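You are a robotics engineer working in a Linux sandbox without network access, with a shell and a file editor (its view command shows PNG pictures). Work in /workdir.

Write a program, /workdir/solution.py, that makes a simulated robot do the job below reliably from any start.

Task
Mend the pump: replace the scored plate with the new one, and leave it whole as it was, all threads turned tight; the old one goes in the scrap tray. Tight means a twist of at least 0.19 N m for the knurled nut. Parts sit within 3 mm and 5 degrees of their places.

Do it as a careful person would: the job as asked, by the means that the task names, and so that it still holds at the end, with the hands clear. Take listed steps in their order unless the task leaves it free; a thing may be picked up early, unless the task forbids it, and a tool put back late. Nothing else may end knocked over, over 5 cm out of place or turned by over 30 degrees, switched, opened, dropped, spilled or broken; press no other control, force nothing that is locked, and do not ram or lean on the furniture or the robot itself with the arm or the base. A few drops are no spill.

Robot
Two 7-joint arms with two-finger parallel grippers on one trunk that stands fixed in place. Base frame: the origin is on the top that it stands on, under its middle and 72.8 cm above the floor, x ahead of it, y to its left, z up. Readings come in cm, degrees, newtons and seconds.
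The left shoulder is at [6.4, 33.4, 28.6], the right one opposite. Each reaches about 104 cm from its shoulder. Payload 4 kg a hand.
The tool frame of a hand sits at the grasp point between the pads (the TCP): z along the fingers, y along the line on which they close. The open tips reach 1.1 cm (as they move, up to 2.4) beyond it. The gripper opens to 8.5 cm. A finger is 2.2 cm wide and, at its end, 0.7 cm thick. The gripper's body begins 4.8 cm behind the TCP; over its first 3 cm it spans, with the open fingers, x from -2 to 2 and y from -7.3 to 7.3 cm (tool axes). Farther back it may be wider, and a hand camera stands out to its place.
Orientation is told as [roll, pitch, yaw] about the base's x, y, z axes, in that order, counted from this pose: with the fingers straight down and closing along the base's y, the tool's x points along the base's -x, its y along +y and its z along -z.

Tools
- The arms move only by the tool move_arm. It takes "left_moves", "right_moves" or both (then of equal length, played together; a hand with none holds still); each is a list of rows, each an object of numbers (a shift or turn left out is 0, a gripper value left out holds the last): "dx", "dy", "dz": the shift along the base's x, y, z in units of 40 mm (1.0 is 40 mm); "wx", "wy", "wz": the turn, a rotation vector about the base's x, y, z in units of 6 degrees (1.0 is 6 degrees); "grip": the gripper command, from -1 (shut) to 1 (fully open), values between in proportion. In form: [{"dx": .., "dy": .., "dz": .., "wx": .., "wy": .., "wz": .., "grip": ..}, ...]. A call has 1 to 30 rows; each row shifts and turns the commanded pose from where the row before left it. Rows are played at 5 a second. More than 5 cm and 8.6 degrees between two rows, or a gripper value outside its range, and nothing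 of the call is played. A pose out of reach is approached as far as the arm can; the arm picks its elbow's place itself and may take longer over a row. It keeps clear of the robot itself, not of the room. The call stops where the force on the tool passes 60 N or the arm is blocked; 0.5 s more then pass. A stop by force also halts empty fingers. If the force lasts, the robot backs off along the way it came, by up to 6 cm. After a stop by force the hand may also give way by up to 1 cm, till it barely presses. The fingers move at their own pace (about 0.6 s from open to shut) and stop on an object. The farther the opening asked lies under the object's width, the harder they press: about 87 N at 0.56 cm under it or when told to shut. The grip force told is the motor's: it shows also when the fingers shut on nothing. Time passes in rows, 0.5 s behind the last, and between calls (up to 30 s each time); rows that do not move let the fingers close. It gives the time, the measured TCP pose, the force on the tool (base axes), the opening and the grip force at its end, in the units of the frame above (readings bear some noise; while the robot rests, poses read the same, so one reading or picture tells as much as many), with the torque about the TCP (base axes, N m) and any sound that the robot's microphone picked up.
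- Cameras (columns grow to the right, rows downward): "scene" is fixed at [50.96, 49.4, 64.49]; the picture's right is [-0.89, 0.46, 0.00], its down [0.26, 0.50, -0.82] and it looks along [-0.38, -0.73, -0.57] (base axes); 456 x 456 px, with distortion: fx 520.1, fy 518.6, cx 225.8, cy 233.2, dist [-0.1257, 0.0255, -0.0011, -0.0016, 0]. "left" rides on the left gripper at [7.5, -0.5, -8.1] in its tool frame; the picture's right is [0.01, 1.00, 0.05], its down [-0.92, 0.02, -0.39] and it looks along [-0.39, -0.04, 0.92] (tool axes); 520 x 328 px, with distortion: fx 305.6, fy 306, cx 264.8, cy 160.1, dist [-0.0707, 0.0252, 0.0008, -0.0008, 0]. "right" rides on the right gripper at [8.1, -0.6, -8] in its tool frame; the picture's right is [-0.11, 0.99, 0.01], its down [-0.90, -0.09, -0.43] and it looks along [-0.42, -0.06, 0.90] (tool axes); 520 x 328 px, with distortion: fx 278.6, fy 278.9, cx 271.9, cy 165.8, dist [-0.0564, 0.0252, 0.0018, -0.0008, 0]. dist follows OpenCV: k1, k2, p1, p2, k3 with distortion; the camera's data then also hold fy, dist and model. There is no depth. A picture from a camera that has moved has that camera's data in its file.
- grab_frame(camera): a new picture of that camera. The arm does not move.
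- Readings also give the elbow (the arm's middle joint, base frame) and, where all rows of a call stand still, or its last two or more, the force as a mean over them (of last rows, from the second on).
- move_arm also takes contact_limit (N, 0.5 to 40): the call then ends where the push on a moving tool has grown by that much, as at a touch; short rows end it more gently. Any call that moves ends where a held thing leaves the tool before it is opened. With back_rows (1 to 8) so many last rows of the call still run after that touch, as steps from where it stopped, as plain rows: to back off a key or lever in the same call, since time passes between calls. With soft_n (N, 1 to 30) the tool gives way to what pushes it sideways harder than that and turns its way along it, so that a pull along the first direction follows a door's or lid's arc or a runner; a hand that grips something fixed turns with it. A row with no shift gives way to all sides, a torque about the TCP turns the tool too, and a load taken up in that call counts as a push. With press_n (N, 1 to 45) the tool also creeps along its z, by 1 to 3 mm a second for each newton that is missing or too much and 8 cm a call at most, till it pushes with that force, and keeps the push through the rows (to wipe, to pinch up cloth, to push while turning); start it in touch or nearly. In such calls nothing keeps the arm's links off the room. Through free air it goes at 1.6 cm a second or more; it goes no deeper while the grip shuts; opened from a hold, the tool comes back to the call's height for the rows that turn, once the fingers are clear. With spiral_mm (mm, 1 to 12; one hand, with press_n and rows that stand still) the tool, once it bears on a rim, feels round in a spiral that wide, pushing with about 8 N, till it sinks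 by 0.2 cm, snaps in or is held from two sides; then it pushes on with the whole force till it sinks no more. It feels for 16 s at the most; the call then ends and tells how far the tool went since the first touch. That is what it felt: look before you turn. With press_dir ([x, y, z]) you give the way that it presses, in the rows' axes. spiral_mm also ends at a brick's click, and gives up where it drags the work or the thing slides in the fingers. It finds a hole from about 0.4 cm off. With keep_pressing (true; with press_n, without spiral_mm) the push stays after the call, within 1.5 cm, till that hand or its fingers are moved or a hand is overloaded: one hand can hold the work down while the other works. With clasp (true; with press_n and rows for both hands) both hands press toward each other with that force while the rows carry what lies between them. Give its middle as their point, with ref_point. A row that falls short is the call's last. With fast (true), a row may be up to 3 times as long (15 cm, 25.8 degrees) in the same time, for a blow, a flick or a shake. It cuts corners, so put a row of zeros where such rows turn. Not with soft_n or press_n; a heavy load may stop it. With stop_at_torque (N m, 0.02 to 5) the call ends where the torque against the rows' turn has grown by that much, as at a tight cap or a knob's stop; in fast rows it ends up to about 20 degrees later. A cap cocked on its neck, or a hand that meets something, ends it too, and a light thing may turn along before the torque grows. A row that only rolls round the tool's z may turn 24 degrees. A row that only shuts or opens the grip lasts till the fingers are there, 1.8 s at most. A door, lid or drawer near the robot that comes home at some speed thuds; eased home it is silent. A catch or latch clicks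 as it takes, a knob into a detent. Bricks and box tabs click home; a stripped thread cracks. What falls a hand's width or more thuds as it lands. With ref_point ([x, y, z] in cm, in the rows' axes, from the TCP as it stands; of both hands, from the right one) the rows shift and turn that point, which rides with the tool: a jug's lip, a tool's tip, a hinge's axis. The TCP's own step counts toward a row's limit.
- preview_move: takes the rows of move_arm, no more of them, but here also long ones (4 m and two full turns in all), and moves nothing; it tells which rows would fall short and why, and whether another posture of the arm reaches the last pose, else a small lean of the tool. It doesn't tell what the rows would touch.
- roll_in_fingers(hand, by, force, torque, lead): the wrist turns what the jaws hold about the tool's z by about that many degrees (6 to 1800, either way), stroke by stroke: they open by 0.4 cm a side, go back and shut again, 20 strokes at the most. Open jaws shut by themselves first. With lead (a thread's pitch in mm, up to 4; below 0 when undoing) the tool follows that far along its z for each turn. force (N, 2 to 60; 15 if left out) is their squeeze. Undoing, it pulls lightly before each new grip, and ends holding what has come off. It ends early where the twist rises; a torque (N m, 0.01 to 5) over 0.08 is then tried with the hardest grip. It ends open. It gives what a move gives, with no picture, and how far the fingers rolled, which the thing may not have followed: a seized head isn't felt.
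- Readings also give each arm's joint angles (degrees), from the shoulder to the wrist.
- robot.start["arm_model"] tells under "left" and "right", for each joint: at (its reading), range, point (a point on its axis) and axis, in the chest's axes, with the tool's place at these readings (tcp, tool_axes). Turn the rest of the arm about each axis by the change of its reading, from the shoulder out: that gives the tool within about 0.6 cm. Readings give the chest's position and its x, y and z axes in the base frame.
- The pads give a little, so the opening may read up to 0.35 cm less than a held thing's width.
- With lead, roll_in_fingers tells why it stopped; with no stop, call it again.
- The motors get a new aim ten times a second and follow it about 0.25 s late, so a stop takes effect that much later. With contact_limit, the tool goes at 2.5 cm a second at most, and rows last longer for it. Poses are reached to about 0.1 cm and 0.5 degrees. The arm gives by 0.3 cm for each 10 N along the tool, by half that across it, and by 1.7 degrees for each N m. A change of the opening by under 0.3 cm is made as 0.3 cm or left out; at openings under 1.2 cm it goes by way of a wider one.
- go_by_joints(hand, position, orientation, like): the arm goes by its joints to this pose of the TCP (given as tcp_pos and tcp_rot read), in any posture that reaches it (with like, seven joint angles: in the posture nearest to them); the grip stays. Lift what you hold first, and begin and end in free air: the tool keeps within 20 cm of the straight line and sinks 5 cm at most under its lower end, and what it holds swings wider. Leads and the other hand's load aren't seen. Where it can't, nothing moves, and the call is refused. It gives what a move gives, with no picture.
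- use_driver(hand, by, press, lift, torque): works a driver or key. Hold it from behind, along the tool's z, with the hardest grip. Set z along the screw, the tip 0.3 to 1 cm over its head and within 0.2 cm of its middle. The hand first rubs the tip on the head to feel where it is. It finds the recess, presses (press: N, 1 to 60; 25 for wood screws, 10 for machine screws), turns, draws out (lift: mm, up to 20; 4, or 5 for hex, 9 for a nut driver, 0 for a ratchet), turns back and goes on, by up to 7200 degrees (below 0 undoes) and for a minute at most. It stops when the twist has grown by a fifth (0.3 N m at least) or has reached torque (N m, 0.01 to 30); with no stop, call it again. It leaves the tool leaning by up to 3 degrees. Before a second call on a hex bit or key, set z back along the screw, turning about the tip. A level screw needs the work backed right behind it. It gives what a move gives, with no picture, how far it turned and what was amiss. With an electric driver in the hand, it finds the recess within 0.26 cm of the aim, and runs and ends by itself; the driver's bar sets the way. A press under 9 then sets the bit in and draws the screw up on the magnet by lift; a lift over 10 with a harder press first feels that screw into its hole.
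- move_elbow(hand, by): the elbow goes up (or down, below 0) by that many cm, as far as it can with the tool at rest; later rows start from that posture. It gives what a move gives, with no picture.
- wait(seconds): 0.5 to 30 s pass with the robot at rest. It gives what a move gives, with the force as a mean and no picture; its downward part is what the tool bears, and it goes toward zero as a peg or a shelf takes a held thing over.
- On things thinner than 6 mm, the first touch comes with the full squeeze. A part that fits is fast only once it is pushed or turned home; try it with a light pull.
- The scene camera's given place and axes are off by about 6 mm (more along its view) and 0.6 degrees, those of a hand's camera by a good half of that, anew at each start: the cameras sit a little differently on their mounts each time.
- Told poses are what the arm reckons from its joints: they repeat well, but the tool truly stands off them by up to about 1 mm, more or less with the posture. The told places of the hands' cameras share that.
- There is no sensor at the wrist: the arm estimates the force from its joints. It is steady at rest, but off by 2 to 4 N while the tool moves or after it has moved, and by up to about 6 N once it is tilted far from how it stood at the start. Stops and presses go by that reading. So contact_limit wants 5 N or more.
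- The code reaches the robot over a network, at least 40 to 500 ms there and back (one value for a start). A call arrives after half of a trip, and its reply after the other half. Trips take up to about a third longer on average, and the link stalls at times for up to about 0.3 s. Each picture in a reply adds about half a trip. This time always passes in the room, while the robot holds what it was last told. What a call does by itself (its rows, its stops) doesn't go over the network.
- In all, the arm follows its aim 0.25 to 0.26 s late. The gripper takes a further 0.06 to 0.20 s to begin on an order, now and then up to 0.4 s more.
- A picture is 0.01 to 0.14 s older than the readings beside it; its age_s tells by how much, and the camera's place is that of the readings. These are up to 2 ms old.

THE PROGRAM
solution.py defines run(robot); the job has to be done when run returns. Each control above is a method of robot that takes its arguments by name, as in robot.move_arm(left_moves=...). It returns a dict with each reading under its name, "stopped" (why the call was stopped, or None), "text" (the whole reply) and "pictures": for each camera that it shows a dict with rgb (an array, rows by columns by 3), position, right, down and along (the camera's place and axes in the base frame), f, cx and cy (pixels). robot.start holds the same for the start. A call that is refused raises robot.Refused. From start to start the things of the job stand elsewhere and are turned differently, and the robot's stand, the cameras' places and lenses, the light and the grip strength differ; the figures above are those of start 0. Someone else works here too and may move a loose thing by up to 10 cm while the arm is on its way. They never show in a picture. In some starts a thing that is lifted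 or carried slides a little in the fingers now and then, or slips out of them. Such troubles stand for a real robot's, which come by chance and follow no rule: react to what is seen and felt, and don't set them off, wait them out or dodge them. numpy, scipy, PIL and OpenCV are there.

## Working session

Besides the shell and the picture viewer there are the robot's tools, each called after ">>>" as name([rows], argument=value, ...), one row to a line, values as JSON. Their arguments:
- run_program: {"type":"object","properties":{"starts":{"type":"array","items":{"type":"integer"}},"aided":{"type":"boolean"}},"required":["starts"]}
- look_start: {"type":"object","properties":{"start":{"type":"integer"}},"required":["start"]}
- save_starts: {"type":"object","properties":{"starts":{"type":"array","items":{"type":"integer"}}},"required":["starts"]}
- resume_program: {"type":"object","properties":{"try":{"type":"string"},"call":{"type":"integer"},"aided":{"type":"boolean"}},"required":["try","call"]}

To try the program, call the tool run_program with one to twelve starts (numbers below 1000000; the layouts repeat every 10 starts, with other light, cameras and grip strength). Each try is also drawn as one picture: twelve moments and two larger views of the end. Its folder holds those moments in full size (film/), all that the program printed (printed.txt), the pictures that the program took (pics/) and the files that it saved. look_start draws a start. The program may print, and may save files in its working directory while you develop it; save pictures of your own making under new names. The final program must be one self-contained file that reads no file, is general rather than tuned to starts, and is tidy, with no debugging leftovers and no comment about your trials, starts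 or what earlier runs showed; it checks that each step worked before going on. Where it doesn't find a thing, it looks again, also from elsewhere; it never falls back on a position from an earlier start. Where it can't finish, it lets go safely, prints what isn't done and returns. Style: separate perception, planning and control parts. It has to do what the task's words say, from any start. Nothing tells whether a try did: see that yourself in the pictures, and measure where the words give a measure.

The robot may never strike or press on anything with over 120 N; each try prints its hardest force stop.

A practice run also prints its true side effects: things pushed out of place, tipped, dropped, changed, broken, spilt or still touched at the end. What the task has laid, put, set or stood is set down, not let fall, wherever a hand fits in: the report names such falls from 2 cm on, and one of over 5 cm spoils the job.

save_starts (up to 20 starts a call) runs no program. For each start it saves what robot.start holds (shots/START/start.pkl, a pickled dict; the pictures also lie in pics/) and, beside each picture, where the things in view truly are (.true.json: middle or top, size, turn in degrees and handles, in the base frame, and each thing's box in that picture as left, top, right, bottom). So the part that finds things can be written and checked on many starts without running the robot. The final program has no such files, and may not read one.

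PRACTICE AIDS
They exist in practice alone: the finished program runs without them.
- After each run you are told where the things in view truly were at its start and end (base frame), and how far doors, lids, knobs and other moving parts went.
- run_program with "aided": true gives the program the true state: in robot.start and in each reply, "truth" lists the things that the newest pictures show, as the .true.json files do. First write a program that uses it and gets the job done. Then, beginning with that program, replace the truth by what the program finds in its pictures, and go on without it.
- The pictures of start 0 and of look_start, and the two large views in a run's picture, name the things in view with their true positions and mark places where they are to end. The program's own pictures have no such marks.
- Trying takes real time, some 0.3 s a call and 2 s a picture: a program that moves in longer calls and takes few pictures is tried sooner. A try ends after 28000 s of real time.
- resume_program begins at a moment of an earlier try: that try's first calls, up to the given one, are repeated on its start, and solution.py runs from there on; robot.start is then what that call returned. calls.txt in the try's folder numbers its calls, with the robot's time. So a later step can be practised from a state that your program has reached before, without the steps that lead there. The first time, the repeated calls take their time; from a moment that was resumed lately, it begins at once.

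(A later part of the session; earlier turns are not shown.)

```bash
cd /workdir && sed -n 1,330p src/p5_control.py
```

```text
# ======================================================================================
# Control
# ======================================================================================

class Mishap(Exception):
    """A step did not work, and may be tried anew."""


READY, FOLDED = (9.5, 71.6, 98.9), (-8.0, 40.0, 60.0)  # the bends of shoulder, elbow and wrist
STILL = {"dx": 0.0}
# The camera's side, its distance, and how far beside the pump it is aimed.
CALIBRATION_LOOKS = [(-135, 21, 2), (-90, 33, -11), (-45, 21, -4), (45, 21, 4), (90, 33, 11), (135, 21, -2)]


def rows_through(poses):
    steps = [np.r_[(end - start)[:3, 3] / 4, rotation_between(start, end) / 6] for start, end in zip(poses, poses[1:])]
    return [dict(zip(("dx", "dy", "dz", "wx", "wy", "wz"), step.tolist())) for step in steps]


def paced(way, pace, turn_pace=8.0, most=None):
    """Poses along the way, one for each row. Downward it goes slowly enough for a stop by force to be gentle."""
    legs = list(zip(way, way[1:]))
    times = np.cumsum([0] + [max(*np.divide(difference(start, end), (pace, turn_pace)), (start - end)[2, 3] / 1.2, 1e-6)
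                             for start, end in legs])
    count = min(int(np.ceil(times[-1])), most or np.inf)
    marks = np.interp(np.linspace(0, times[-1], count + 1), times, np.arange(len(way)))
    return [between(*legs[int(mark)], [mark % 1])[0] for mark in marks[:-1]] + [way[-1]]


class Arm:
    """One arm with its gripper and its camera."""

    def __init__(self, robot, hand):
        self.robot, self.hand = robot, hand
        self.read(robot.start)
        self.mount = inverse(self.pose) @ View(robot.start["pictures"][hand]).pose
        self.azimuth = bearing(self.pose[:2, 3] - COLUMNS[hand])  # a direction in which it is known to have room
        self.sense = np.sign(robot.start["arm_model"][hand]["axis"][0][2])
        self.white, self.correction, self.level = None, np.eye(4), None
        self.loaded = False

    def read(self, reply):
        position, angles, self.opening, self.squeeze, moment, self.joints = (
            reply[f"{self.hand}_{name}"]
            for name in ("tcp_pos", "tcp_rot", "grip_width", "gripper_force", "moment", "joint angles"))
        self.pose = frame(Rotation.from_euler("xyz", angles, degrees=True).as_matrix() * [-1, 1, -1], position)
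        self.twist = moment[2]

    def look(self):
        picture = self.robot.grab_frame(camera=self.hand)["pictures"][self.hand]
        return View(picture, self.white, self.correction, self.pose, self.opening)

    def wait(self, seconds):
        self.read(self.robot.wait(seconds=seconds))

    def stand(self, bends):
        """Go by the joints into a posture high above the bench. The robot doesn't always find the way at once."""
        pitches = np.cumsum(bends)
        up, out = np.array([UPPER_ARM, FOREARM, WRIST_TO_TCP]) @ direction(pitches)
        pose = (shift(*COLUMNS[self.hand], SHOULDER_LEVEL) @ turn(z=self.azimuth) @ shift(out, 0, up)
                @ turn(y=pitches[2] - 180) @ FINGERS_DOWN)
        for twist in (0, 10, -10, 25, -25):
            angles = Rotation.from_matrix((pose @ turn(z=-twist))[:3, :3] * [-1, 1, -1]).as_euler("xyz", degrees=True)
            like = np.array([self.sense * self.azimuth, bends[0], 0, bends[1], 0, bends[2], self.sense * twist])
            with contextlib.suppress(self.robot.Refused):
                return self.read(self.robot.go_by_joints(hand=self.hand, position=pose[:3, 3].tolist(),
                                                         orientation=angles.tolist(), like=like.tolist()))
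        raise Mishap(f"the {self.hand} arm finds no way to its posture")

    def play(self, rows, **options):
        """Play rows. Tells whether they ran to their end."""
        for first in range(0, len(rows), 30):
            reply = self.robot.move_arm(**{f"{self.hand}_moves": rows[first:first + 30]}, **options)
            self.read(reply)
            if self.loaded and (self.squeeze < 3 or "left the tool" in (reply["stopped"] or "")):
                self.loaded = False
                raise Mishap("a part slipped out of the fingers")
            if reply["stopped"]:
                return False
        return True

    def grip(self, opening):
        self.play([{"grip": float(2 * opening / FULLY_OPEN - 1)}, STILL])

    def can_follow(self, way):
        rows = rows_through(paced(way, 3.0, most=30))
        return "fall short" not in self.robot.preview_move(**{f"{self.hand}_moves": rows})["text"]

    def follow(self, way, pace, turn_pace=8.0, **options):
        return self.play(rows_through(paced(way, pace, turn_pace)) + [STILL], **options)

    def go(self, target, pace=1.2, within=0.06):
        """Go straight to a pose, and make up for what is missed."""
        for _ in range(3):
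            distance, angle = difference(self.pose, target)
            if distance < within and angle < 7 * within:
                return
            if not self.follow([self.pose, target], pace):
                raise Mishap("the arm was stopped")
        if difference(self.pose, target)[0] > within + 0.3:
            raise Mishap("the arm fell short")

    def feel_to(self, target, pace=0.3):
        """Go straight to a pose, or till something is in the way. Tells how far off it stays."""
        while True:
            before = self.pose
            arrived = self.follow([self.pose, target], pace, contact_limit=9)
            if arrived or difference(before, target)[0] - difference(self.pose, target)[0] < 0.12:
                return difference(self.pose, target)[0]

    def roll(self, angle, turn_pace=8.4, **options):
        """Turn the tool about its own axis, anticlockwise from above. Tells whether it went all the way."""
        return self.follow(self.pose @ turn(z=-np.linspace(0, angle, 4)), 1.0, turn_pace, **options)

    def press(self, depth):
        """Aim the tool lower than it can go; the arm gives, and so presses with about 33 N for each cm."""
        self.play([{"dz": -depth / 4}])

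    def lift_elbow(self):
        """Rolling the tool swings the elbow out to the side; bring it back up if it is far out."""
        if abs(self.joints[2]) > 25:
            self.read(self.robot.move_elbow(hand=self.hand, by=15))


class Mover:
    """Moves one hand at a time about the bench, and looks at things with it."""

    def __init__(self, robot):
        self.robot = robot
        self.arms = {hand: Arm(robot, hand) for hand in COLUMNS}
        self.arm = None  # the one in use; the other is folded out of its way
        self.held, self.grasp = None, None
        self.scene = Scene()
        self.planner = Planner(self.scene)
        self.overviews = []
        self.pump_seen_by = None  # the arm that has seen the pump since it was last touched

    @property
    def load(self):
        return apply(inverse(self.grasp), self.held.shape.hull) if self.held else NO_LOAD

    def unfold(self, hand):
        if self.arm is not self.arms[hand]:
            if self.arm:
                self.withdraw()
                self.arm.stand(FOLDED)
            self.arm = self.arms[hand]
            self.arm.stand(READY)

    def use(self, hand):
        self.unfold(hand)
        if self.arm.level is None:
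            self.calibrate()
        self.scene.level = self.arm.level

    def withdraw(self):
        place = COLUMNS[self.arm.hand] + 38 * direction(self.arm.azimuth)
        self.travel(shift(*place, 42) @ turn(z=self.arm.azimuth) @ FINGERS_DOWN)

    def above(self, tool, opening=None):
        return Terrain(self.scene).above(tool, opening or self.arm.opening, self.load, wary=False)

    def travel(self, goal, within=0.3):
        """Go to a pose in free air."""
        arm = self.arm
        way = Terrain(self.scene).route(arm.hand, arm.pose, goal, arm.opening, self.load)
        arm.lift_elbow()
        if way is None or not arm.can_follow(way):
            self.planner.refused.append((arm.hand, goal))
            raise Mishap("the arm has no way to where it is needed")
        if not arm.follow(way, 2.0 if self.held else 3.0):
            raise Mishap("the arm was stopped")
        arm.go(goal, within=within)

    def look(self):
        if self.held:
            self.held.pose = self.arm.pose @ inverse(self.grasp)
        return self.arm.look()

    def look_at(self, target, distance, facing=None):
        arm = self.arm
        cost, tool = self.planner.viewpoint(arm.hand, arm.pose, arm.mount, self.load, target, distance, facing)
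        if not np.isfinite(cost):
            raise Mishap("the arm can't get a look")
        if not self.held and arm.opening < FULLY_OPEN - 0.5:
            arm.grip(FULLY_OPEN)
        self.travel(tool)
        return self.look()

    def hand_to_see(self, target):
        def cost(arm):
            look = self.planner.viewpoint(arm.hand, arm.pose, arm.mount, NO_LOAD, target, 25)[0]
            return look + self.planner.CHANGE_OF_HANDS * (arm is not self.arm)
        return min(self.arms.values(), key=cost).hand

    def survey(self):
        """Look all round from high up, with each hand in turn, and map the bench."""
        for arm in self.arms.values():
            arm.go(shift(z=max(38 - arm.pose[2, 3], 0)) @ arm.pose, 3.0, 1.0)
            arm.stand(READY)
            arm.stand(FOLDED)
        views = [View(self.robot.grab_frame(camera="scene")["pictures"]["scene"])]
        views[0].white = white_of(views)
        for arm in self.arms.values():
            arm.stand(READY)
            for angle in (-135, 90, 90, 90):
                arm.roll(angle)
                views.append(arm.look())
            arm.roll(-135)
            arm.stand(FOLDED)
            arm.white = white_of(views[-4:])
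            for view in views[-4:]:
                view.white = arm.white
        self.arm, self.overviews = None, views
        self.scene.map_bench(views, [])

    def feel_bench(self):
        """The bench's height as the hand in use reckons it."""
        arm = self.arm
        tool = self.planner.bare_spot(arm.hand, arm.pose)
        arm.grip(3.0)
        self.travel(shift(z=2.5) @ tool)
        if arm.feel_to(shift(z=-2.5) @ tool) < 0.3:
            raise Mishap("the bench wasn't felt")
        level = arm.pose[2, 3] - fingertip(arm.opening)
        arm.go(shift(z=3) @ arm.pose, within=0.3)
        return level

    def calibrate(self):
        """Find how the camera of the hand in use sits, by looks all round the pump; at first, the pump's size too."""
        arm, scene = self.arm, self.scene
        first = all(other.level is None for other in self.arms.values())
        scene.level = self.feel_bench()
        scene.move_pump(scene.on_bench(scene.pump.pose))
        views = []
        for side, distance, aside in CALIBRATION_LOOKS:
            facing = bearing(scene.pump.centre[:2] - COLUMNS[arm.hand]) + side
            views.append(self.look_at(scene.pump.centre + at_height(aside * direction(facing + 90), 0), distance, facing))
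        self.overviews += views
        sightings = scene.pump_sightings(views)
        if len(sightings) >= 4:
            arm.correction, pose, size = calibrate(sightings, scene.assembly, scene.on_bench(sightings[0][1]), 0.04 * first)
            scene.resize(size)
            scene.stand_pump(pose)
        elif first:
            scene.forget_pump()
            raise Mishap("the pump wasn't seen from enough sides")
        arm.level, self.pump_seen_by = scene.level, None

    def check_pump(self, view):
        """Make sure of the pump's pose by this view; if it doesn't show the pump, by further looks."""
        scene = self.scene
        facings = [None, *heading(scene.pump.pose) + np.array([0, 90, 180, 270])]
        further = (self.look_at(scene.pump.centre, 28, facing) for facing in facings)
        if view and scene.spot_pump(view):
            self.pump_seen_by = self.arm
        elif any(map(scene.spot_pump, further)):
            self.pump_seen_by = self.arm
            if view:
                raise Mishap("the pump wasn't where it was expected")
        else:
            raise Mishap("the pump isn't to be seen")

    def find_pump(self):
        scene = self.scene
        hints = scene.sightings(scene.assembly, self.overviews, scene.level, np.arange(0, 360, 10))[:4]
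        for pose in hints + [shift(*place, scene.level) for place in scene.bench.stations([25, 0])]:
            target = pose[:3, 3] + 4 * UP
            self.unfold(self.hand_to_see(target))
            view = self.look_at(target, 30)
            scene.stand_pump(scene.on_bench(pose))
            match = scene.match_pump(view, 14, np.arange(0, 360, 8), FREE)
            if match.support > SURE and tilt(match.pose) < 8 and abs(match.pose[2, 3]) < 5:
                scene.stand_pump(scene.on_bench(match.pose))
                scene.map_bench(self.overviews + [view], scene.things())
                return
            scene.forget_pump()
        raise Mishap("the pump isn't to be seen")

    def find_tray(self):
        scene = self.scene
        hinted = scene.tray.pose is not None or scene.spot_tray(self.overviews)
        for place in [scene.tray.centre[:2]] * 2 if hinted else scene.bench.stations(scene.pump.centre):
            target = np.append(place, scene.level + TRAY_HEIGHT)
            self.use(self.hand_to_see(target))
            self.overviews.append(self.look_at(target, 32))
            if scene.spot_tray(self.overviews[-1:]):
                return
        scene.tray.pose = None
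        raise Mishap("the scrap tray isn't to be seen")

    def find(self, part):
        """Look for a part: where it was last or seems to be, and then all over the bench."""
        scene = self.scene
        if part.pose is None:
            hints = scene.sightings(part.shape, self.overviews, scene.level + 1, np.arange(0, 180, 10))[:4]
        else:
            hints = [part.pose]

        def sweep():
            for place in scene.bench.stations((hints + [scene.pump.pose])[0][:3, 3]):
                target = np.append(place, scene.level)
                self.use(self.hand_to_see(target))
                part.pose = shift(*target)
                match = best_of(scene.candidates(part, self.look_at(target, 30), 18))
                if match.support > HINTED:
                    yield match.pose

        for pose in itertools.chain(hints, sweep()):
            part.pose = pose
            self.use(self.hand_to_see(part.centre))
            view = self.look_at(part.centre, 22)
            if scene.spot(part, view):
                self.overviews.append(view)
                return
        part.pose = hints[0] if hints else None
        raise Mishap(f"the {part.name} isn't to be seen")


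class Fitter(Mover):
    """Handles the pump's parts."""

    def attempt(self, step, *arguments):
        """Do a step, anew after each mishap. Raises the last mishap if it never works."""
        for left in reversed(range(10)):
            try:
                self.recover()
                return step(*arguments)
            except (Mishap, self.robot.Refused):
                if not left:
```

```bash
cd /workdir && sed -n 330,580p src/p5_control.py; cat src/p6_job.py
```

```text
                if not left:
                    raise

    def recover(self):
        """Take note of a dropped part, and bring the hand up into free air."""
        arm, part = self.arm, self.held
        if part and not arm.loaded:
            self.scene.drop(part, arm.pose @ inverse(self.grasp))
            self.held = self.pump_seen_by = None
            arm.wait(2.0)
        if arm and not self.held and (part or arm.squeeze > 3):
            arm.grip(min(arm.opening + 1.2, FULLY_OPEN))
        if arm:
            arm.go(self.above(arm.pose), within=0.3)

    def see(self, part, within=np.inf):
        """Look at a part from here, where it should not be farther off than given."""
        view, before = self.look(), part.pose
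        if difference(part.pose, self.scene.seat_of(part))[0] < 3:
            self.check_pump(view)
        if not self.scene.spot(part, view):
            part.state = "lost"
            raise Mishap(f"the {part.name} isn't where it was")
        if length(apply(part.pose, part.shape.hull) - apply(before, part.shape.hull)).max() > within:
            raise Mishap(f"the {part.name} has moved")

    def close_on(self, part, grasp, hardest=False):
        """Bring the fingers down round a part, guided by sight, and close them."""
        arm = self.arm
        tool = part.pose @ grasp
        opening = Terrain(self.scene, [part]).opening_at(tool, part.width)
        hover = shift(z=max(self.above(tool, opening)[2, 3] - tool[2, 3], 3.5))
        self.travel(hover @ tool)
        arm.grip(opening)
        for within, lift in ((2.0, hover), (0.6, np.eye(4))):
            before = part.pose
            self.see(part, within)
            tool = carried_along(part, before, tool)
            arm.go(lift @ tool)
            blocked = lift is hover and arm.feel_to(tool, 0.5) > 0.3
            if blocked:
                self.planner.refused.append((arm.hand, tool))
                raise Mishap(f"the fingers didn't get round the {part.name}")
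        self.pump_seen_by = None if part.state == "seated" else self.pump_seen_by
        arm.grip(0 if hardest else part.width - 0.5)
        if arm.squeeze < 5 or abs(arm.opening - part.width) > 0.45:
            raise Mishap(f"the fingers didn't close on the {part.name}")

    def take_up(self, part):
        self.held, self.grasp, part.state = part, inverse(part.pose) @ self.arm.pose, "held"
        self.arm.loaded = True

    def check_hold(self, view):
        if not self.scene.spot_held(self.held, view, self.arm.pose):
            raise Mishap(f"the {self.held.name} isn't to be seen in the fingers")
        self.grasp = inverse(self.held.pose) @ self.arm.pose

    def pick(self, part, move):
        self.use(move.hand)
        if move.place == "seat" and self.pump_seen_by is not self.arm:
            self.check_pump(None)
        if part.is_nut and part.state == "seated":
            self.unscrew(part)
        else:
            self.close_on(part, move.grasp)
            self.scene.note_spin(part)
            self.take_up(part)
        if self.arm.feel_to(self.above(self.arm.pose), 0.5) > 0.5:
            raise Mishap(f"the {part.name} didn't come free")
        self.check_hold(self.look())

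    def put(self, part, move):
        arm = self.arm
        self.travel(self.above(move.goal @ self.grasp))
        if move.place == "seat":
            self.insert(part)
        else:
            self.check_hold(self.look())
            tool = move.goal @ self.grasp
            arm.go(self.above(tool), within=0.2)
            if arm.feel_to(shift(z=-0.12) @ tool) > 0.6:
                self.scene.note_obstacle(part, move.goal)
                raise Mishap(f"something is in the way of the {part.name}")
        self.let_go(part)
        arm.go(self.above(shift(z=3.5) @ arm.pose), within=0.3)
        self.see(part)

    def insert(self, part):
        """Lower the held part into its seat. If it lands on a rim, try a little to each side."""
        arm, scene = self.arm, self.scene
        for x, y, spin in ((0, 0, 0), (0, 0, 1), (1, 0, -1), (-1, 0, 0), (0, 1, 2), (0, -1, -2)):
            view = self.look()
            self.check_hold(view)
            if part.is_round or not scene.shows_pump(view):
                self.check_pump(view)
            seat = part.twin_near(scene.seat_of(part), part.pose)
            tool = seat @ shift(0.12 * x, 0.12 * y) @ turn(z=spin * (5 if part.is_round else 0.4)) @ self.grasp
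            entry = shift(z=part.design.entry * part.scale - part.seat[2, 3] + 0.3) @ tool
            arm.go(shift(z=arm.pose[2, 3] - tool[2, 3]) @ tool, within=0.2)
            if arm.feel_to(entry, 0.5) < 0.3:
                arm.go(entry, within=0.05)
                bottom = shift(z=THREAD_LENGTH - 0.2 if part.is_nut else -0.08) @ tool
                if arm.feel_to(bottom) < (0.4 if part.is_nut else 0.3):
                    return
            arm.go(shift(z=entry[2, 3] + 0.5 - arm.pose[2, 3]) @ arm.pose, 0.5, 0.2)
        raise Mishap(f"the {part.name} doesn't go into its seat")

    def let_go(self, part):
        arm = self.arm
        part.pose, part.state = arm.pose @ inverse(self.grasp), "loose"
        self.held, arm.loaded = None, False
        arm.grip(Terrain(self.scene, [part]).opening_at(arm.pose, part.width))

    def bring(self, part, place):
        """Bring a part to its seat, into the tray or onto the bench, from wherever it is."""
        for _ in range(10):
            if part.state == "lost":
                self.find(part)
            if self.scene.is_at(part, place):
                return
            move = self.planner.move(part, place, self.arm.hand, self.grasp if self.held else None)
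            if not np.isfinite(move.cost):
                part.state = "lost" if part.state == "loose" else part.state
                raise Mishap(f"no hand can move the {part.name}")
            (self.put if self.held else self.pick)(part, move)
        raise Mishap(f"the {part.name} doesn't stay where it is put")

    def slide_pump(self, goal):
        """Slide the closed pump over the bench, unless it stands near the goal already."""
        scene = self.scene
        distance, angle = difference(scene.pump.pose, scene.on_bench(goal))
        terrain = Terrain(scene, [scene.pump, *scene.parts_that_are("seated")])
        move = self.planner.slide(terrain, scene.on_bench(goal), self.arm.hand)
        if (distance < 1.2 and angle < 8) or not np.isfinite(move.cost):
            return
        self.use(move.hand)
        self.close_on(scene.parts["cover"], move.grasp)
        self.arm.go(scene.on_bench(goal) @ inverse(scene.pump.pose) @ self.arm.pose, 0.5, 0.3)
        scene.move_pump(scene.on_bench(goal))
        self.recover()
        self.check_pump(self.look())
        if difference(scene.pump.pose, goal)[0] > 1.2:
            raise Mishap("the pump didn't slide along")

    def grip_nut(self, nut, way, hardest):
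        """Grip a nut at the start of a stroke, anticlockwise (1) or clockwise (-1). Gives the stroke's angle."""
        arm = self.arm
        tools = self.planner.strokes(Terrain(self.scene, [nut]), arm.hand, nut, nut.pose)[::way]
        if len(tools) < 8:
            raise Mishap(f"there is no room to turn the {nut.name}")
        if difference(arm.pose, tools[0])[0] > 1:
            self.close_on(nut, inverse(nut.pose) @ tools[0], hardest)
        else:
            arm.grip(nut.width + 0.9)
            if abs(arm.joints[2]) > 58:
                arm.roll(twist_of(arm.hand, tools[len(tools) // 2]) - twist_of(arm.hand, arm.pose))
                arm.lift_elbow()
            arm.roll(twist_of(arm.hand, tools[0]) - twist_of(arm.hand, arm.pose))
            before = nut.pose
            self.see(nut, 1.0)
            arm.go(carried_along(nut, before, tools[0]))
            arm.grip(0 if hardest else nut.width - 0.45)
        return 6.0 * (len(tools) - 1)

    def turn_nut(self, nut, angle, turn_pace, torque):
        """Turn the gripped nut. Tells the twist that it put up, and whether the pump was turned along."""
        finished = self.arm.roll(angle, turn_pace, stop_at_torque=torque)
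        before = self.scene.pump.pose
        self.see(nut)
        turned_along = np.sign(angle) * heading(self.scene.pump.pose @ inverse(before)) > 3 + 0.015 * abs(angle)
        return -np.sign(angle) * self.arm.twist if finished else torque, turned_along

    def unscrew(self, nut):
        """Undo a nut till it is seen to come off its stud, and keep hold of it."""
        scene, depth = self.scene, 0.4
        while depth:
            self.grip_nut(nut, 1, True)
            self.arm.press(depth)
            depth = depth + 0.3 if self.turn_nut(nut, 15, 4, 2.0)[1] else 0
            if depth > 1.4:
                raise Mishap(f"the {nut.name} doesn't turn")
        to_go = 3 * 360
        for _ in range(60):
            rise = scene.rise_of(nut)
            if rise < THREAD_LENGTH - 0.25:
                to_go = 360 * ((THREAD_LENGTH - rise) / THREAD_PITCH + 0.8)
            stroke = self.grip_nut(nut, 1, False)
            self.turn_nut(nut, stroke, 8.4, 1.0)
            to_go -= stroke
            if to_go < 0 and self.comes_off(nut):
                return
        raise Mishap(f"the {nut.name} doesn't come off")

    def comes_off(self, nut):
        """Lift the gripped nut a little. If the pump comes along, let it down again."""
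        arm, low = self.arm, self.arm.pose
        self.take_up(nut)
        arm.follow([low, shift(z=0.9) @ low], 0.3)
        if self.scene.pump_stands_flat(self.look()):
            return True
        arm.go(low, 0.3)
        self.let_go(nut)
        self.see(nut)
        return False

    def screw_down(self, nut):
        """Run a nut down its stud till it is about a turn from its seat."""
        self.bring(nut, "seat")
        for _ in range(60):
            free = 360 * (self.scene.rise_of(nut) - 0.1) / THREAD_PITCH
            if free < 60:
                return
            stroke = self.grip_nut(nut, -1, False)
            self.arm.press(0.25)
            if self.turn_nut(nut, -min(stroke, free), 8.4, 0.4)[1] and self.scene.rise_of(nut) < 0.25:
                return
        raise Mishap(f"the {nut.name} doesn't run down its stud")

    def tighten(self, nut):
        """Turn a nut with the hardest grip, by short steps, till it has twice put up far more than the twist asked.

        That is so when the wrist feels it, or when the pump is turned along although it is pressed onto the bench.
        If neither happens within two turns, the pads have been slipping round it, which takes more as well.
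        """
        self.screw_down(nut)
        to_go, proofs = 720, 0
        while to_go > 0 and proofs < 2:
            stroke, twists = self.grip_nut(nut, -1, True), [0, 0, 0]
            self.arm.press(0.5)
            for _ in range(int(stroke // 12)):
                twist, turned_along = self.turn_nut(nut, -12, 4.1, 0.6)
                twists.append(twist)
                to_go -= 12
                if turned_along or np.mean(twists[-4:]) > 2 * TIGHT:
                    proofs += 1
                    break
        self.recover()
        if self.scene.rise_of(nut) > 0.15:
            raise Mishap(f"the {nut.name} stays high on its stud")


def carried_along(part, before, tool):
    """The tool's pose at a part that has moved from a pose; a round part's spin doesn't matter."""
    pose = part.pose
    if part.is_round:
        pose = pose @ turn(z=heading(inverse(pose) @ before))
    return pose @ inverse(before) @ tool


# ======================================================================================
# The job
# ======================================================================================

TIGHT = 0.19  # N m
STRIP_ORDER = ["coupling", "first nut", "second nut", "cover", "seal plate", "idler gear", "drive gear", "gear case"]


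class Repair(Fitter):
    """The steps of the repair."""

    def __init__(self, robot):
        super().__init__(robot)
        self.home = self.station = None

    def find_things(self):
        scene = self.scene
        if scene.pump.pose is None:
            self.find_pump()
        self.use(self.planner.station().hand or self.arm.hand)
        self.home = scene.pump.pose
        self.find_tray()
        new_plate = scene.parts["new plate"]
        self.find(new_plate)
        new_plate.pose = new_plate.twin_near(new_plate.pose, scene.pump.pose)
        scene.map_bench(self.overviews, scene.things([new_plate]))

    def set_up(self):
        """Stand the pump where one hand can work on it, and keep room on the bench for the plates."""
        self.station = self.planner.station()
        if not np.isfinite(self.station.cost):
            self.station = Move(0, self.arm.hand, goal=self.home)
        self.take_station()
        for name, place in (("scored plate", "tray"), ("new plate", "seat"),
                            ("gear case", "bench"), ("seal plate", "bench"), ("cover", "bench")):
            self.planner.reserve(self.scene.parts[name], place, self.station.hand)

    def take_station(self):
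        self.slide_pump(self.station.goal)
        self.use(self.station.hand)

    def take_off(self, part):
        if part.is_nut and not self.held:
            self.take_station()
        self.bring(part, "bench")
        self.planner.reserved.pop(part, None)

    def scrap(self, part):
        if not self.held and self.scene.tray.pose is None:
            self.find_tray()
        self.bring(part, "tray")
        self.find_tray()
        if not self.scene.is_at(part, "tray"):
            raise Mishap(f"the {part.name} isn't in the tray")

    def fit(self, part):
        self.planner.reserved.clear()
        self.bring(part, "seat")
        if part.is_nut:
            self.take_station()
            self.tighten(part)

    def steps(self):
        parts = self.scene.parts
        return [
            ("look round", self.survey),
            ("find the pump, the scrap tray and the new plate", self.find_things),
            ("make room for the work", self.set_up),
            *[(f"take off the {name}", self.take_off, parts[name]) for name in STRIP_ORDER],
            ("put the scored plate in the scrap tray", self.scrap, parts["scored plate"]),
            *[(f"fit the {name}", self.fit, parts[name]) for name in ["new plate", *reversed(STRIP_ORDER)]],
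            ("stand the pump where it stood", lambda: self.slide_pump(self.home)),
            ("draw the hand back", self.withdraw),
        ]

    def give_up(self):
        """Set down what is held, on the bench or else right here, and draw the hand back."""
        with contextlib.suppress(Mishap, self.robot.Refused):
            if self.held:
                self.attempt(self.bring, self.held, "bench")
        with contextlib.suppress(Mishap, self.robot.Refused):
            if self.held:
                self.arm.feel_to(shift(z=-self.arm.pose[2, 3]) @ self.arm.pose)
                self.let_go(self.held)
        with contextlib.suppress(Mishap, self.robot.Refused):
            if self.arm:
                self.attempt(self.withdraw)


def run(robot):
    repair = Repair(robot)
    steps = repair.steps()
    for done, (_, *step) in enumerate(steps):
        try:
            repair.attempt(*step)
        except (Mishap, robot.Refused) as trouble:
            repair.give_up()
            print(f"Stopped, as {trouble}. Not done: " + "; ".join(words for words, *_ in steps[done:]) + ".")
            return
    print("The pump is mended.")
```

```bash
cd /workdir && cat src/p3_scene.py
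```

```text
def calibrate(sightings, shape, pose, leeway):
    """Find how a camera truly sits, from the poses that a shape seems to have in its views.

    The shape stands upright near the pose, at the pose's height. The leeway is how far its size
    may be off. Gives the camera's correction, the shape's true pose and its relative size.
    """
    marks = [view.edges_of(shape, seen)[:, 0] for view, seen in sightings]
    pixels = [view.project(apply(seen, points)) for (view, seen), points in zip(sightings, marks)]

    def unpack(values):
        values = values * [0.3, 0.3, 0.4, 0.5, 0.5, 0.5, 1, 1, 3, leeway]
        return nudged(np.eye(4), values), shift(*values[6:8]) @ pose @ turn(z=values[8]), 1 + values[9]

    def misfit(values):
        correction, true_pose, size = unpack(values)
        gaps = [view.project(apply(true_pose, size * points), view.told_pose @ correction) - seen
                for (view, _), points, seen in zip(sightings, marks, pixels)]
        return np.concatenate([values, *[8 * gap.ravel() / np.sqrt(len(gap)) for gap in gaps]])

    return unpack(least_squares(misfit, np.zeros(10)).x)


class Map:
    """The cells of all maps of the bench."""
    STEP = 0.4
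    PLACES = lattice(np.arange(-50, 100, STEP), np.arange(-115, 115, STEP))
    SIZE = PLACES.shape[:2]

    @staticmethod
    def cells(points):
        return tuple(np.clip((points[..., k] - Map.PLACES[0, 0, k]) / Map.STEP + 0.5, 0, Map.SIZE[k] - 1).astype(int)
                     for k in (0, 1))

    @staticmethod
    def paint(layer, corners, value):
        cv2.fillConvexPoly(layer, cv2.convexHull(np.stack(Map.cells(corners)[::-1], -1).astype(np.int32)), value)

    @staticmethod
    def distance_to(mask):
        return distance_to(mask) * Map.STEP

    @staticmethod
    def relief(things, level):
        """The height of the topmost of the things at each cell."""
        layer = np.full(Map.SIZE, level, np.float32)
        bodies = [apply(thing.pose, prism.corners) for thing in things for prism in thing.shape.solids]
        for corners in sorted(bodies, key=lambda body: body[:, 2].max()):
            Map.paint(layer, corners, float(corners[:, 2].max()))
        return layer


class BenchMap:
    """Where the bench ends, and where something unknown stands on it."""

    def __init__(self):
        self.inside = np.ones(Map.SIZE, bool)
        self.looks, self.plain = np.zeros(Map.SIZE), np.zeros(Map.SIZE)

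    @property
    def cluttered(self):
        return self.plain <= 0.4 * self.looks + 0.3

    @property
    def free(self):
        opened = ndimage.binary_opening(self.inside & ~self.cluttered, np.ones((5, 5)))
        return large_patches(opened, 60 / Map.STEP ** 2)

    def add(self, view, level, things):
        """Take in a view; near and steep looks count most, and what the known things hide not at all."""
        open_sight = view.clear.copy()
        for thing in things:
            if view.sees(apply(thing.pose, thing.shape.hull)).any():
                for prism in thing.shape.solids:
                    view.blot(open_sight, apply(thing.pose, prism.corners), 15)
        places = at_height(Map.PLACES, level)
        cells, distance = view.cells(places), length(places - view.eye)
        weight = open_sight[cells] * (distance < 2 * (view.eye[2] - level)) * (60 / np.maximum(distance, 30)) ** 2
        self.looks += weight
        self.plain += weight * view.plain[cells]

    def declare(self, things, margin, plain):
        mask = Map.distance_to(Map.relief(things, -np.inf) > -np.inf) <= margin
        self.looks[mask], self.plain[mask] = 8, 8 * plain

    def stations(self, near):
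        """Places to look at for a search of the bench, the nearest first."""
        places = near[:2] + disc_of_points(90, 20)
        return places[Map.distance_to(self.free)[Map.cells(places)] < 7]

    def find_borders(self, views, level, anchors):
        """Find the rectangle of long straight edges round the anchors, which are on the bench."""
        places = Map.PLACES[::3, ::3]
        points = at_height(places, level)
        tones = np.array([np.log(cv2.GaussianBlur(view.image, (0, 0), 2.5)[view.cells(points)] + 0.1) for view in views])
        unseen = ndimage.binary_dilation([~view.sees(points) for view in views], np.ones((1, 3, 3)))
        slopes = np.array([np.ma.median(np.ma.array(slope, mask=np.repeat(unseen[..., None], 3, 3)), 0).filled(0)
                           for slope in np.gradient(tones, axis=(1, 2))])
        normals = direction(np.arange(360))
        offsets = (anchors @ normals.T).max(0) + 4
        lengths = []
        for normal, offset in zip(normals, offsets):
            across, along = (length(np.tensordot(way, slopes, 1)) for way in (normal, normal[::-1] * [1, -1]))
            beyond = (places @ normal - offset) / (3 * Map.STEP)
            votes = beyond[(across > 0.009) & (across > 3 * along) & (beyond > 0)]
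            lengths.append(3 * Map.STEP * np.bincount(votes.astype(int), minlength=1))
        first = np.reshape([found.max() for found in lengths], (4, 90)).sum(0).argmax()
        for side in range(first, 360, 90):
            borders = 3 * Map.STEP * np.flatnonzero(lengths[side] > max(30, 0.7 * lengths[side].max()))
            self.inside &= Map.PLACES @ normals[side] < offsets[side] + (borders[0] if len(borders) else 5)


@dataclass(eq=False)
class Thing:
    name: str
    shape: Shape = None
    pose: np.ndarray = None

    @property
    def centre(self):
        return apply(self.pose, self.shape.middle[None])[0]


ROBOT = Thing("robot", Shape(TRUNK), np.eye(4))


@dataclass(eq=False)
class Part(Thing):
    design: Design = None
    scale: float = 1.0
    state: str = "seated"  # or "loose", "held", "lost"
    spin: float = 0.0  # how it was turned in its seat

    @property
    def is_round(self):
        return bool(self.design.tipped)

    @property
    def is_nut(self):
        return self.design.prisms is NUT

    @property
    def width(self):
        return self.design.width * self.scale

    @property
    def seat(self):
        return frame(self.design.seat[:3, :3], self.design.seat[:3, 3] * self.scale) @ turn(z=self.spin)

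    def twins(self, pose):
        """The poses in which it looks the same as in this one, which comes first."""
        return pose @ turn(z=np.arange(0, 360, self.design.period))

    def twin_near(self, pose, other):
        return min(self.twins(pose), key=lambda twin: difference(twin, other)[1])


# How far a pose may be off in a fit: along x, y and z, and about them.
FLAT = (0.5, 0.5, 0.02, 0, 0, 5)
FREE = (0.7, 0.7, 0.7, 10, 10, 10)
# The support from which a match is worth a closer look, is believed, and needs no rival tried.
HINTED, SEEN, SURE = 0.2, 0.33, 0.48


class Scene:
    """What is known of the things on the bench."""

    def __init__(self):
        self.level, self.scale = 0.0, 1.0
        self.bench = BenchMap()
        self.pump, self.tray = Thing("pump"), Thing("scrap tray")
        self.parts = {name: Part(name, design=design) for name, design in DESIGNS.items()}
        self.parts["new plate"].state = "lost"
        self.assemblies = {}
        self.resize(1.0)

    def resize(self, factor):
        self.scale *= factor
        self.assemblies.clear()
        self.pump.shape = Shape([prism.scaled(self.scale) for prism in PUMP_BASE])
        for part in self.parts.values():
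            part.scale, part.shape = self.scale, Shape([prism.scaled(self.scale) for prism in part.design.prisms])

    def parts_that_are(self, *states):
        return [part for part in self.parts.values() if part.state in states]

    def things(self, without=()):
        """All that stands in a known place."""
        things = [self.pump, self.tray, *self.parts_that_are("seated", "loose")]
        return [thing for thing in things if thing.pose is not None and thing not in without]

    def around(self, pose, without):
        """The things that may hide something at this pose."""
        near = [thing for thing in self.things() if length(thing.centre - pose[:3, 3]) < thing.shape.radius + 9]
        return [thing for thing in near + self.parts_that_are("held") if thing not in without]

    @property
    def assembly(self):
        """The pump with what sits in it, as one shape."""
        seated = tuple(self.parts_that_are("seated"))
        if seated not in self.assemblies:
            prisms = [prism.placed(part.seat) for part in seated for prism in part.shape.prisms]
            self.assemblies[seated] = Shape(self.pump.shape.prisms + prisms)
        return self.assemblies[seated]

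    def map_bench(self, views, things):
        """Map the bench anew, with these things known to stand on it."""
        things, self.bench = [ROBOT, *things], BenchMap()
        anchors = np.vstack([*COLUMNS.values(), *[thing.centre[:2] for thing in things]])
        self.bench.find_borders([view for view in views if view.eye[2] > 45], self.level, anchors)
        for view in views:
            self.bench.add(view, self.level, things)
        self.bench.declare(things, 1.0, True)

    def note_obstacle(self, part, pose):
        """Something unknown kept the part from coming down at this pose."""
        self.bench.declare([replace(part, pose=pose)], 0, False)

    def note_spin(self, part):
        """Keep how a round part is turned in its seat, so that it goes back the same."""
        if part.is_round and part.state == "seated":
            part.spin = heading(inverse(self.pump.pose @ part.design.seat) @ part.pose)
            self.assemblies.clear()

    def drop(self, part, pose):
        """Take a part to have fallen straight down from this pose."""
        seat = self.seat_of(part)
        level = Map.relief(self.things([part]), self.level)[Map.cells(pose[:3, 3])]
        if length((pose - seat)[:2, 3]) < 0.3:
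            level = seat[2, 3] + THREAD_LENGTH * part.is_nut
        part.pose, part.state = shift(z=level - pose[2, 3]) @ pose, "lost"

    def on_bench(self, pose):
        return shift(*pose[:2, 3], self.level) @ turn(z=heading(pose))

    def stand_pump(self, pose):
        """Take the pump to stand here, with its parts in their seats."""
        self.pump.pose = pose
        for part in self.parts_that_are("seated"):
            part.pose = pose @ part.seat

    def forget_pump(self):
        for thing in [self.pump, *self.parts_that_are("seated")]:
            thing.pose = None

    def move_pump(self, pose):
        motion = pose @ inverse(self.pump.pose)
        for thing in [self.pump, *self.parts_that_are("seated")]:
            thing.pose = motion @ thing.pose

    def seat_of(self, part):
        """Where the part belongs. The idler's teeth have to follow the drive gear's."""
        seat, drive = self.pump.pose @ part.seat, self.parts["drive gear"]
        if part.name == "idler gear" and drive.state == "seated":
            drive_seat = self.seat_of(drive)
            return seat @ turn(z=heading(inverse(drive.twin_near(drive.pose, drive_seat)) @ drive_seat))
        return seat

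    def rise_of(self, part):
        return part.pose[2, 3] - self.seat_of(part)[2, 3]

    def is_in_seat(self, part):
        """Whether the part is home; a nut may still be high on its stud."""
        offset = part.pose[:2, 3] - self.seat_of(part)[:2, 3]
        allowed = THREAD_LENGTH + 0.25 if part.is_nut else 0.25
        return length(offset) < 0.3 and abs(self.rise_of(part)) < allowed and tilt(part.pose) < 5

    def is_at(self, part, place):
        if place == "seat" or part.state != "loose":
            return place == "seat" and part.state == "seated"
        if place == "bench":
            apart = length(apply(self.pump.pose, self.pump.shape.hull) - apply(part.pose, part.shape.hull)[:, None])
            return tilt(part.pose) < 8 and part.pose[2, 3] < self.level + 0.5 and apart.min() > 1
        corners = apply(inverse(self.tray.pose) @ part.pose, part.shape.corners)
        return np.all(np.abs(corners) < self.tray.shape.corners.max(0))

    def sightings(self, shape, views, level, yaws):
        """Poses where several distant views seem to show a shape, the likeliest first."""
        places = at_height(Map.PLACES[::3, ::3], level)
        seen = np.array([view.sees(places + UP) for view in views])
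        votes = (seen & np.array([view.colours[shape.colour][view.cells(places + UP)] >= 1 for view in views])).sum(0)
        places = places[distance_to((votes >= 2) & (votes > 0.3 * seen.sum(0))) < 3.5]
        matches = [fit(shape, pose, [view], (1, 1, 0.05, 3, 3, 5), reach=7) for view in views
                   for pose in search(shape, view, places, turn(z=yaws), 3 * Map.STEP, 2)]

        def backing(match):
            return sum(other.support ** 3 for other in matches if difference(match.pose, other.pose)[0] < 4)

        poses = []
        for match in sorted(matches, key=lambda match: -backing(match) * match.support):
            if match.support > HINTED and all(difference(match.pose, pose)[0] > 6 for pose in poses):
                poses.append(match.pose)
        return poses

    def match_pump(self, view, radius, yaws, spread):
        """The best match of the whole pump near its known pose."""
        held = self.parts_that_are("held")
        places = at_height(self.pump.pose[:2, 3] + disc_of_points(radius, 0.7), self.level)
        starts = search(self.assembly, view, places, turn(z=heading(self.pump.pose) + np.array(yaws)), 0.7, 2)
        return best_of(improved(Match(start, 0), self.assembly, view, spread, held) for start in starts)

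    def pump_sightings(self, views):
        """The pump's pose as each of the views shows it. While it is whole, they also tell which way round it is."""
        found = [(view, self.match_pump(view, 3, (-4, 0, 4), FREE)) for view in views]
        found = [(view, match.pose) for view, match in found if match.support > SURE]
        ways = (0, 180) if self.parts["coupling"].state == "seated" else (0,)
        matches = max(([fit(self.assembly, pose @ turn(z=way), [view], FREE) for view, pose in found] for way in ways),
                      key=lambda group: sum(match.support for match in group))
        return [(view, match.pose) for (view, _), match in zip(found, matches)]

    def spot_pump(self, view):
        """Update the pump's pose. The parts have play, so the last word is the base's own edges'."""
        match = fit(self.assembly, self.on_bench(self.pump.pose), [view], FLAT, self.parts_that_are("held"))
        if match.support < SURE:
            match = best_of([match, self.match_pump(view, 11, np.arange(-60, 61, 6), FLAT)])
        if match.support < SEEN:
            return False
        self.move_pump(match.pose)
        around = self.around(match.pose, [self.pump])
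        self.move_pump(fit(self.pump.shape, match.pose, [view], (0.05, 0.05, 0.01, 0, 0, 0.3), around, 3).pose)
        return True

    def shows_pump(self, view):
        """Whether what little may show of the pump past a held plate is where it is expected."""
        match = fit(self.assembly, self.pump.pose, [view], FLAT, self.parts_that_are("held"))
        return match.support > HINTED and np.all(np.array(difference(match.pose, self.pump.pose)) < (0.3, 2))

    def pump_stands_flat(self, view):
        match = fit(self.assembly, self.pump.pose, [view], FREE, self.parts_that_are("held"))
        return match.support > SEEN and np.all(np.array(difference(match.pose, self.pump.pose)) < (0.3, 1.5))

    def match_in_seat(self, part, view):
        """The best match of the part upright on its studs or its pin, at about its known height."""
        seat = self.seat_of(part)
        around = self.around(seat, [part])
        spins = [0] if part.is_nut or not part.is_round else np.arange(0, part.design.period, 9)
        rises = [0, -0.15, 0.15] if part.is_nut else [0]
        starts = [shift(*seat[:2, 3], part.pose[2, 3] + rise) @ turn(z=heading(part.twin_near(seat, part.pose)) + spin)
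                  for spin in spins for rise in rises]
        spread = (0.02, 0.02, 0.3, 0, 0, 0) if part.is_nut else (0.1, 0.1, 0.03, 0, 0, 5)
        return best_of(fit(part.shape, start, [view], spread, around, 4) for start in starts)

    def match_loose(self, part, start, view):
        """The match of the part from this pose on, if it can lie there; flat on the bench if that fits."""
        around = self.around(start, [part])
        match = improved(fit(part.shape, start, [view], FREE, around), part.shape, view, FREE, around)
        if tilt(match.pose) < 12 and abs(match.pose[2, 3] - self.level) < 1.2:
            ray = match.pose[:3, 3] - view.eye
            foot = shift(*ray * (self.level - match.pose[2, 3]) / ray[2]) @ match.pose
            flat = fit(part.shape, self.on_bench(foot), [view], FLAT, around)
            match = flat if flat.support > 0.9 * match.support else match
        there = replace(part, pose=match.pose)
        corners = apply(there.pose, part.shape.corners)
        under = Map.relief(around, self.level)[Map.cells(np.vstack([corners, there.centre]))].max()
        taken = any(length(other.centre - there.centre) < 1.8 and other.shape.colour == part.shape.colour
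                    for other in around)
        return match if self.level - 1 < corners[:, 2].min() < under + 6 and not taken else best_of([])

    def candidates(self, part, view, radius):
        """Matches of the part in a view, however it lies, within the radius of its known place."""
        step = 0.4 if part.is_round else 0.7
        places = part.centre[:2] + disc_of_points(radius, step)
        under = Map.relief(self.things([part]), self.level)[Map.cells(places)]
        starts = search(part.shape, view, at_height(places, under), resting_poses(part), step, 6)
        return [self.match_loose(part, start, view) for start in starts]

    def spot(self, part, view, radius=14):
        """Update the part's pose and state from a close view. Tells whether it was seen."""
        in_pump = length(part.pose[:2, 3] - self.seat_of(part)[:2, 3]) < 1
        match = self.match_in_seat(part, view) if in_pump else self.match_loose(part, part.pose, view)
        if match.support < (SEEN if part.state == "seated" else SURE):
            rival = best_of(self.candidates(part, view, radius))
            match = rival if rival.support > match.support + 0.03 else match
        if match.support < SEEN:
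            return False
        part.pose = part.twin_near(match.pose, part.pose)
        part.state = "seated" if self.is_in_seat(part) else "loose"
        return True

    def spot_held(self, part, view, tool):
        """Update the pose of a part in the fingers, where it may have slid or swung. Tells whether it was seen."""
        pads = tool @ shift(z=fingertip(part.width) - part.design.pinch)
        spin = 0 if part.is_nut else 5 if part.is_round else 1
        match = fit(part.shape, part.pose, [view], (0.1, 0.1, 0.03, 0.2, 0.3, spin), pivot=pads)
        slides = [(0, 0, 0)] if match.support > SURE else itertools.product((0, -0.4, 0.4), (0, 0.4), (0, -8, 8))
        slid = best_of(fit(part.shape, pads @ shift(x, 0, z) @ turn(y=swing) @ inverse(pads) @ part.pose, [view],
                           (0.5, 0.1, 0.5, 2, 8, spin), reach=8, pivot=pads) for x, z, swing in slides)
        match = slid if slid.support > match.support + 0.04 else match
        if match.support > HINTED:
            part.pose = match.pose
        return match.support > HINTED

    def spot_tray(self, views):
        """Find the tray as the rectangle over which the views show red, both at its foot and at its rim."""
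        levels = np.array([at_height(Map.PLACES, self.level + height) for height in (0, TRAY_HEIGHT)])
        seen = np.array([view.sees(levels).all(0) for view in views])
        red = (seen & np.array([ndimage.binary_fill_holes(view.colours["red"])[view.cells(levels)].all(0)
                                for view in views])).sum(0)
        mask = ndimage.binary_opening(ndimage.binary_closing(red > 0.5 * seen.sum(0), np.ones((5, 5))), np.ones((3, 3)))
        found = []
        for outline in cv2.findContours(mask.astype(np.uint8), cv2.RETR_EXTERNAL, cv2.CHAIN_APPROX_SIMPLE)[0]:
            outline = Map.PLACES[outline[:, 0, 1], outline[:, 0, 0]].astype(np.float32)
            centre, sides, yaw = cv2.minAreaRect(outline)
            if 16 < max(sides) < 32 and 8 < min(sides) < 20 and cv2.contourArea(outline) > 0.6 * np.prod(sides):
                found.append((shift(*centre, self.level) @ turn(z=yaw + 90 * np.argmax(sides)), sorted(sides)[::-1]))
        if found:
            self.tray.pose, sides = min(found, key=lambda item: difference(item[0], self.pump.pose)[0])
            self.tray.shape = tray_shape(*sides)
        return bool(found)


def resting_poses(part):
    """The ways in which a part can lie on a level face, with its middle over the origin."""
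    if part.is_round:
        spins = turn(z=np.arange(0, part.design.period, 15 if part.design.period < 100 else 30))
        tips = [turn(z=yaw) @ turn(y=tip) for yaw in range(0, 360, 15) for tip in part.design.tipped]
        poses = np.vstack([spins, turn(x=180) @ spins, *[tip @ spins[::2] for tip in tips]])
    else:
        poses = turn(z=np.arange(0, 180, 6))
    return standing(part.shape, poses)


def standing(shape, attitudes):
    x, y, _ = apply(attitudes, shape.middle[None])[:, 0].T
    return shift(-x, -y, -apply(attitudes, shape.corners)[..., 2].min(1)) @ attitudes
```

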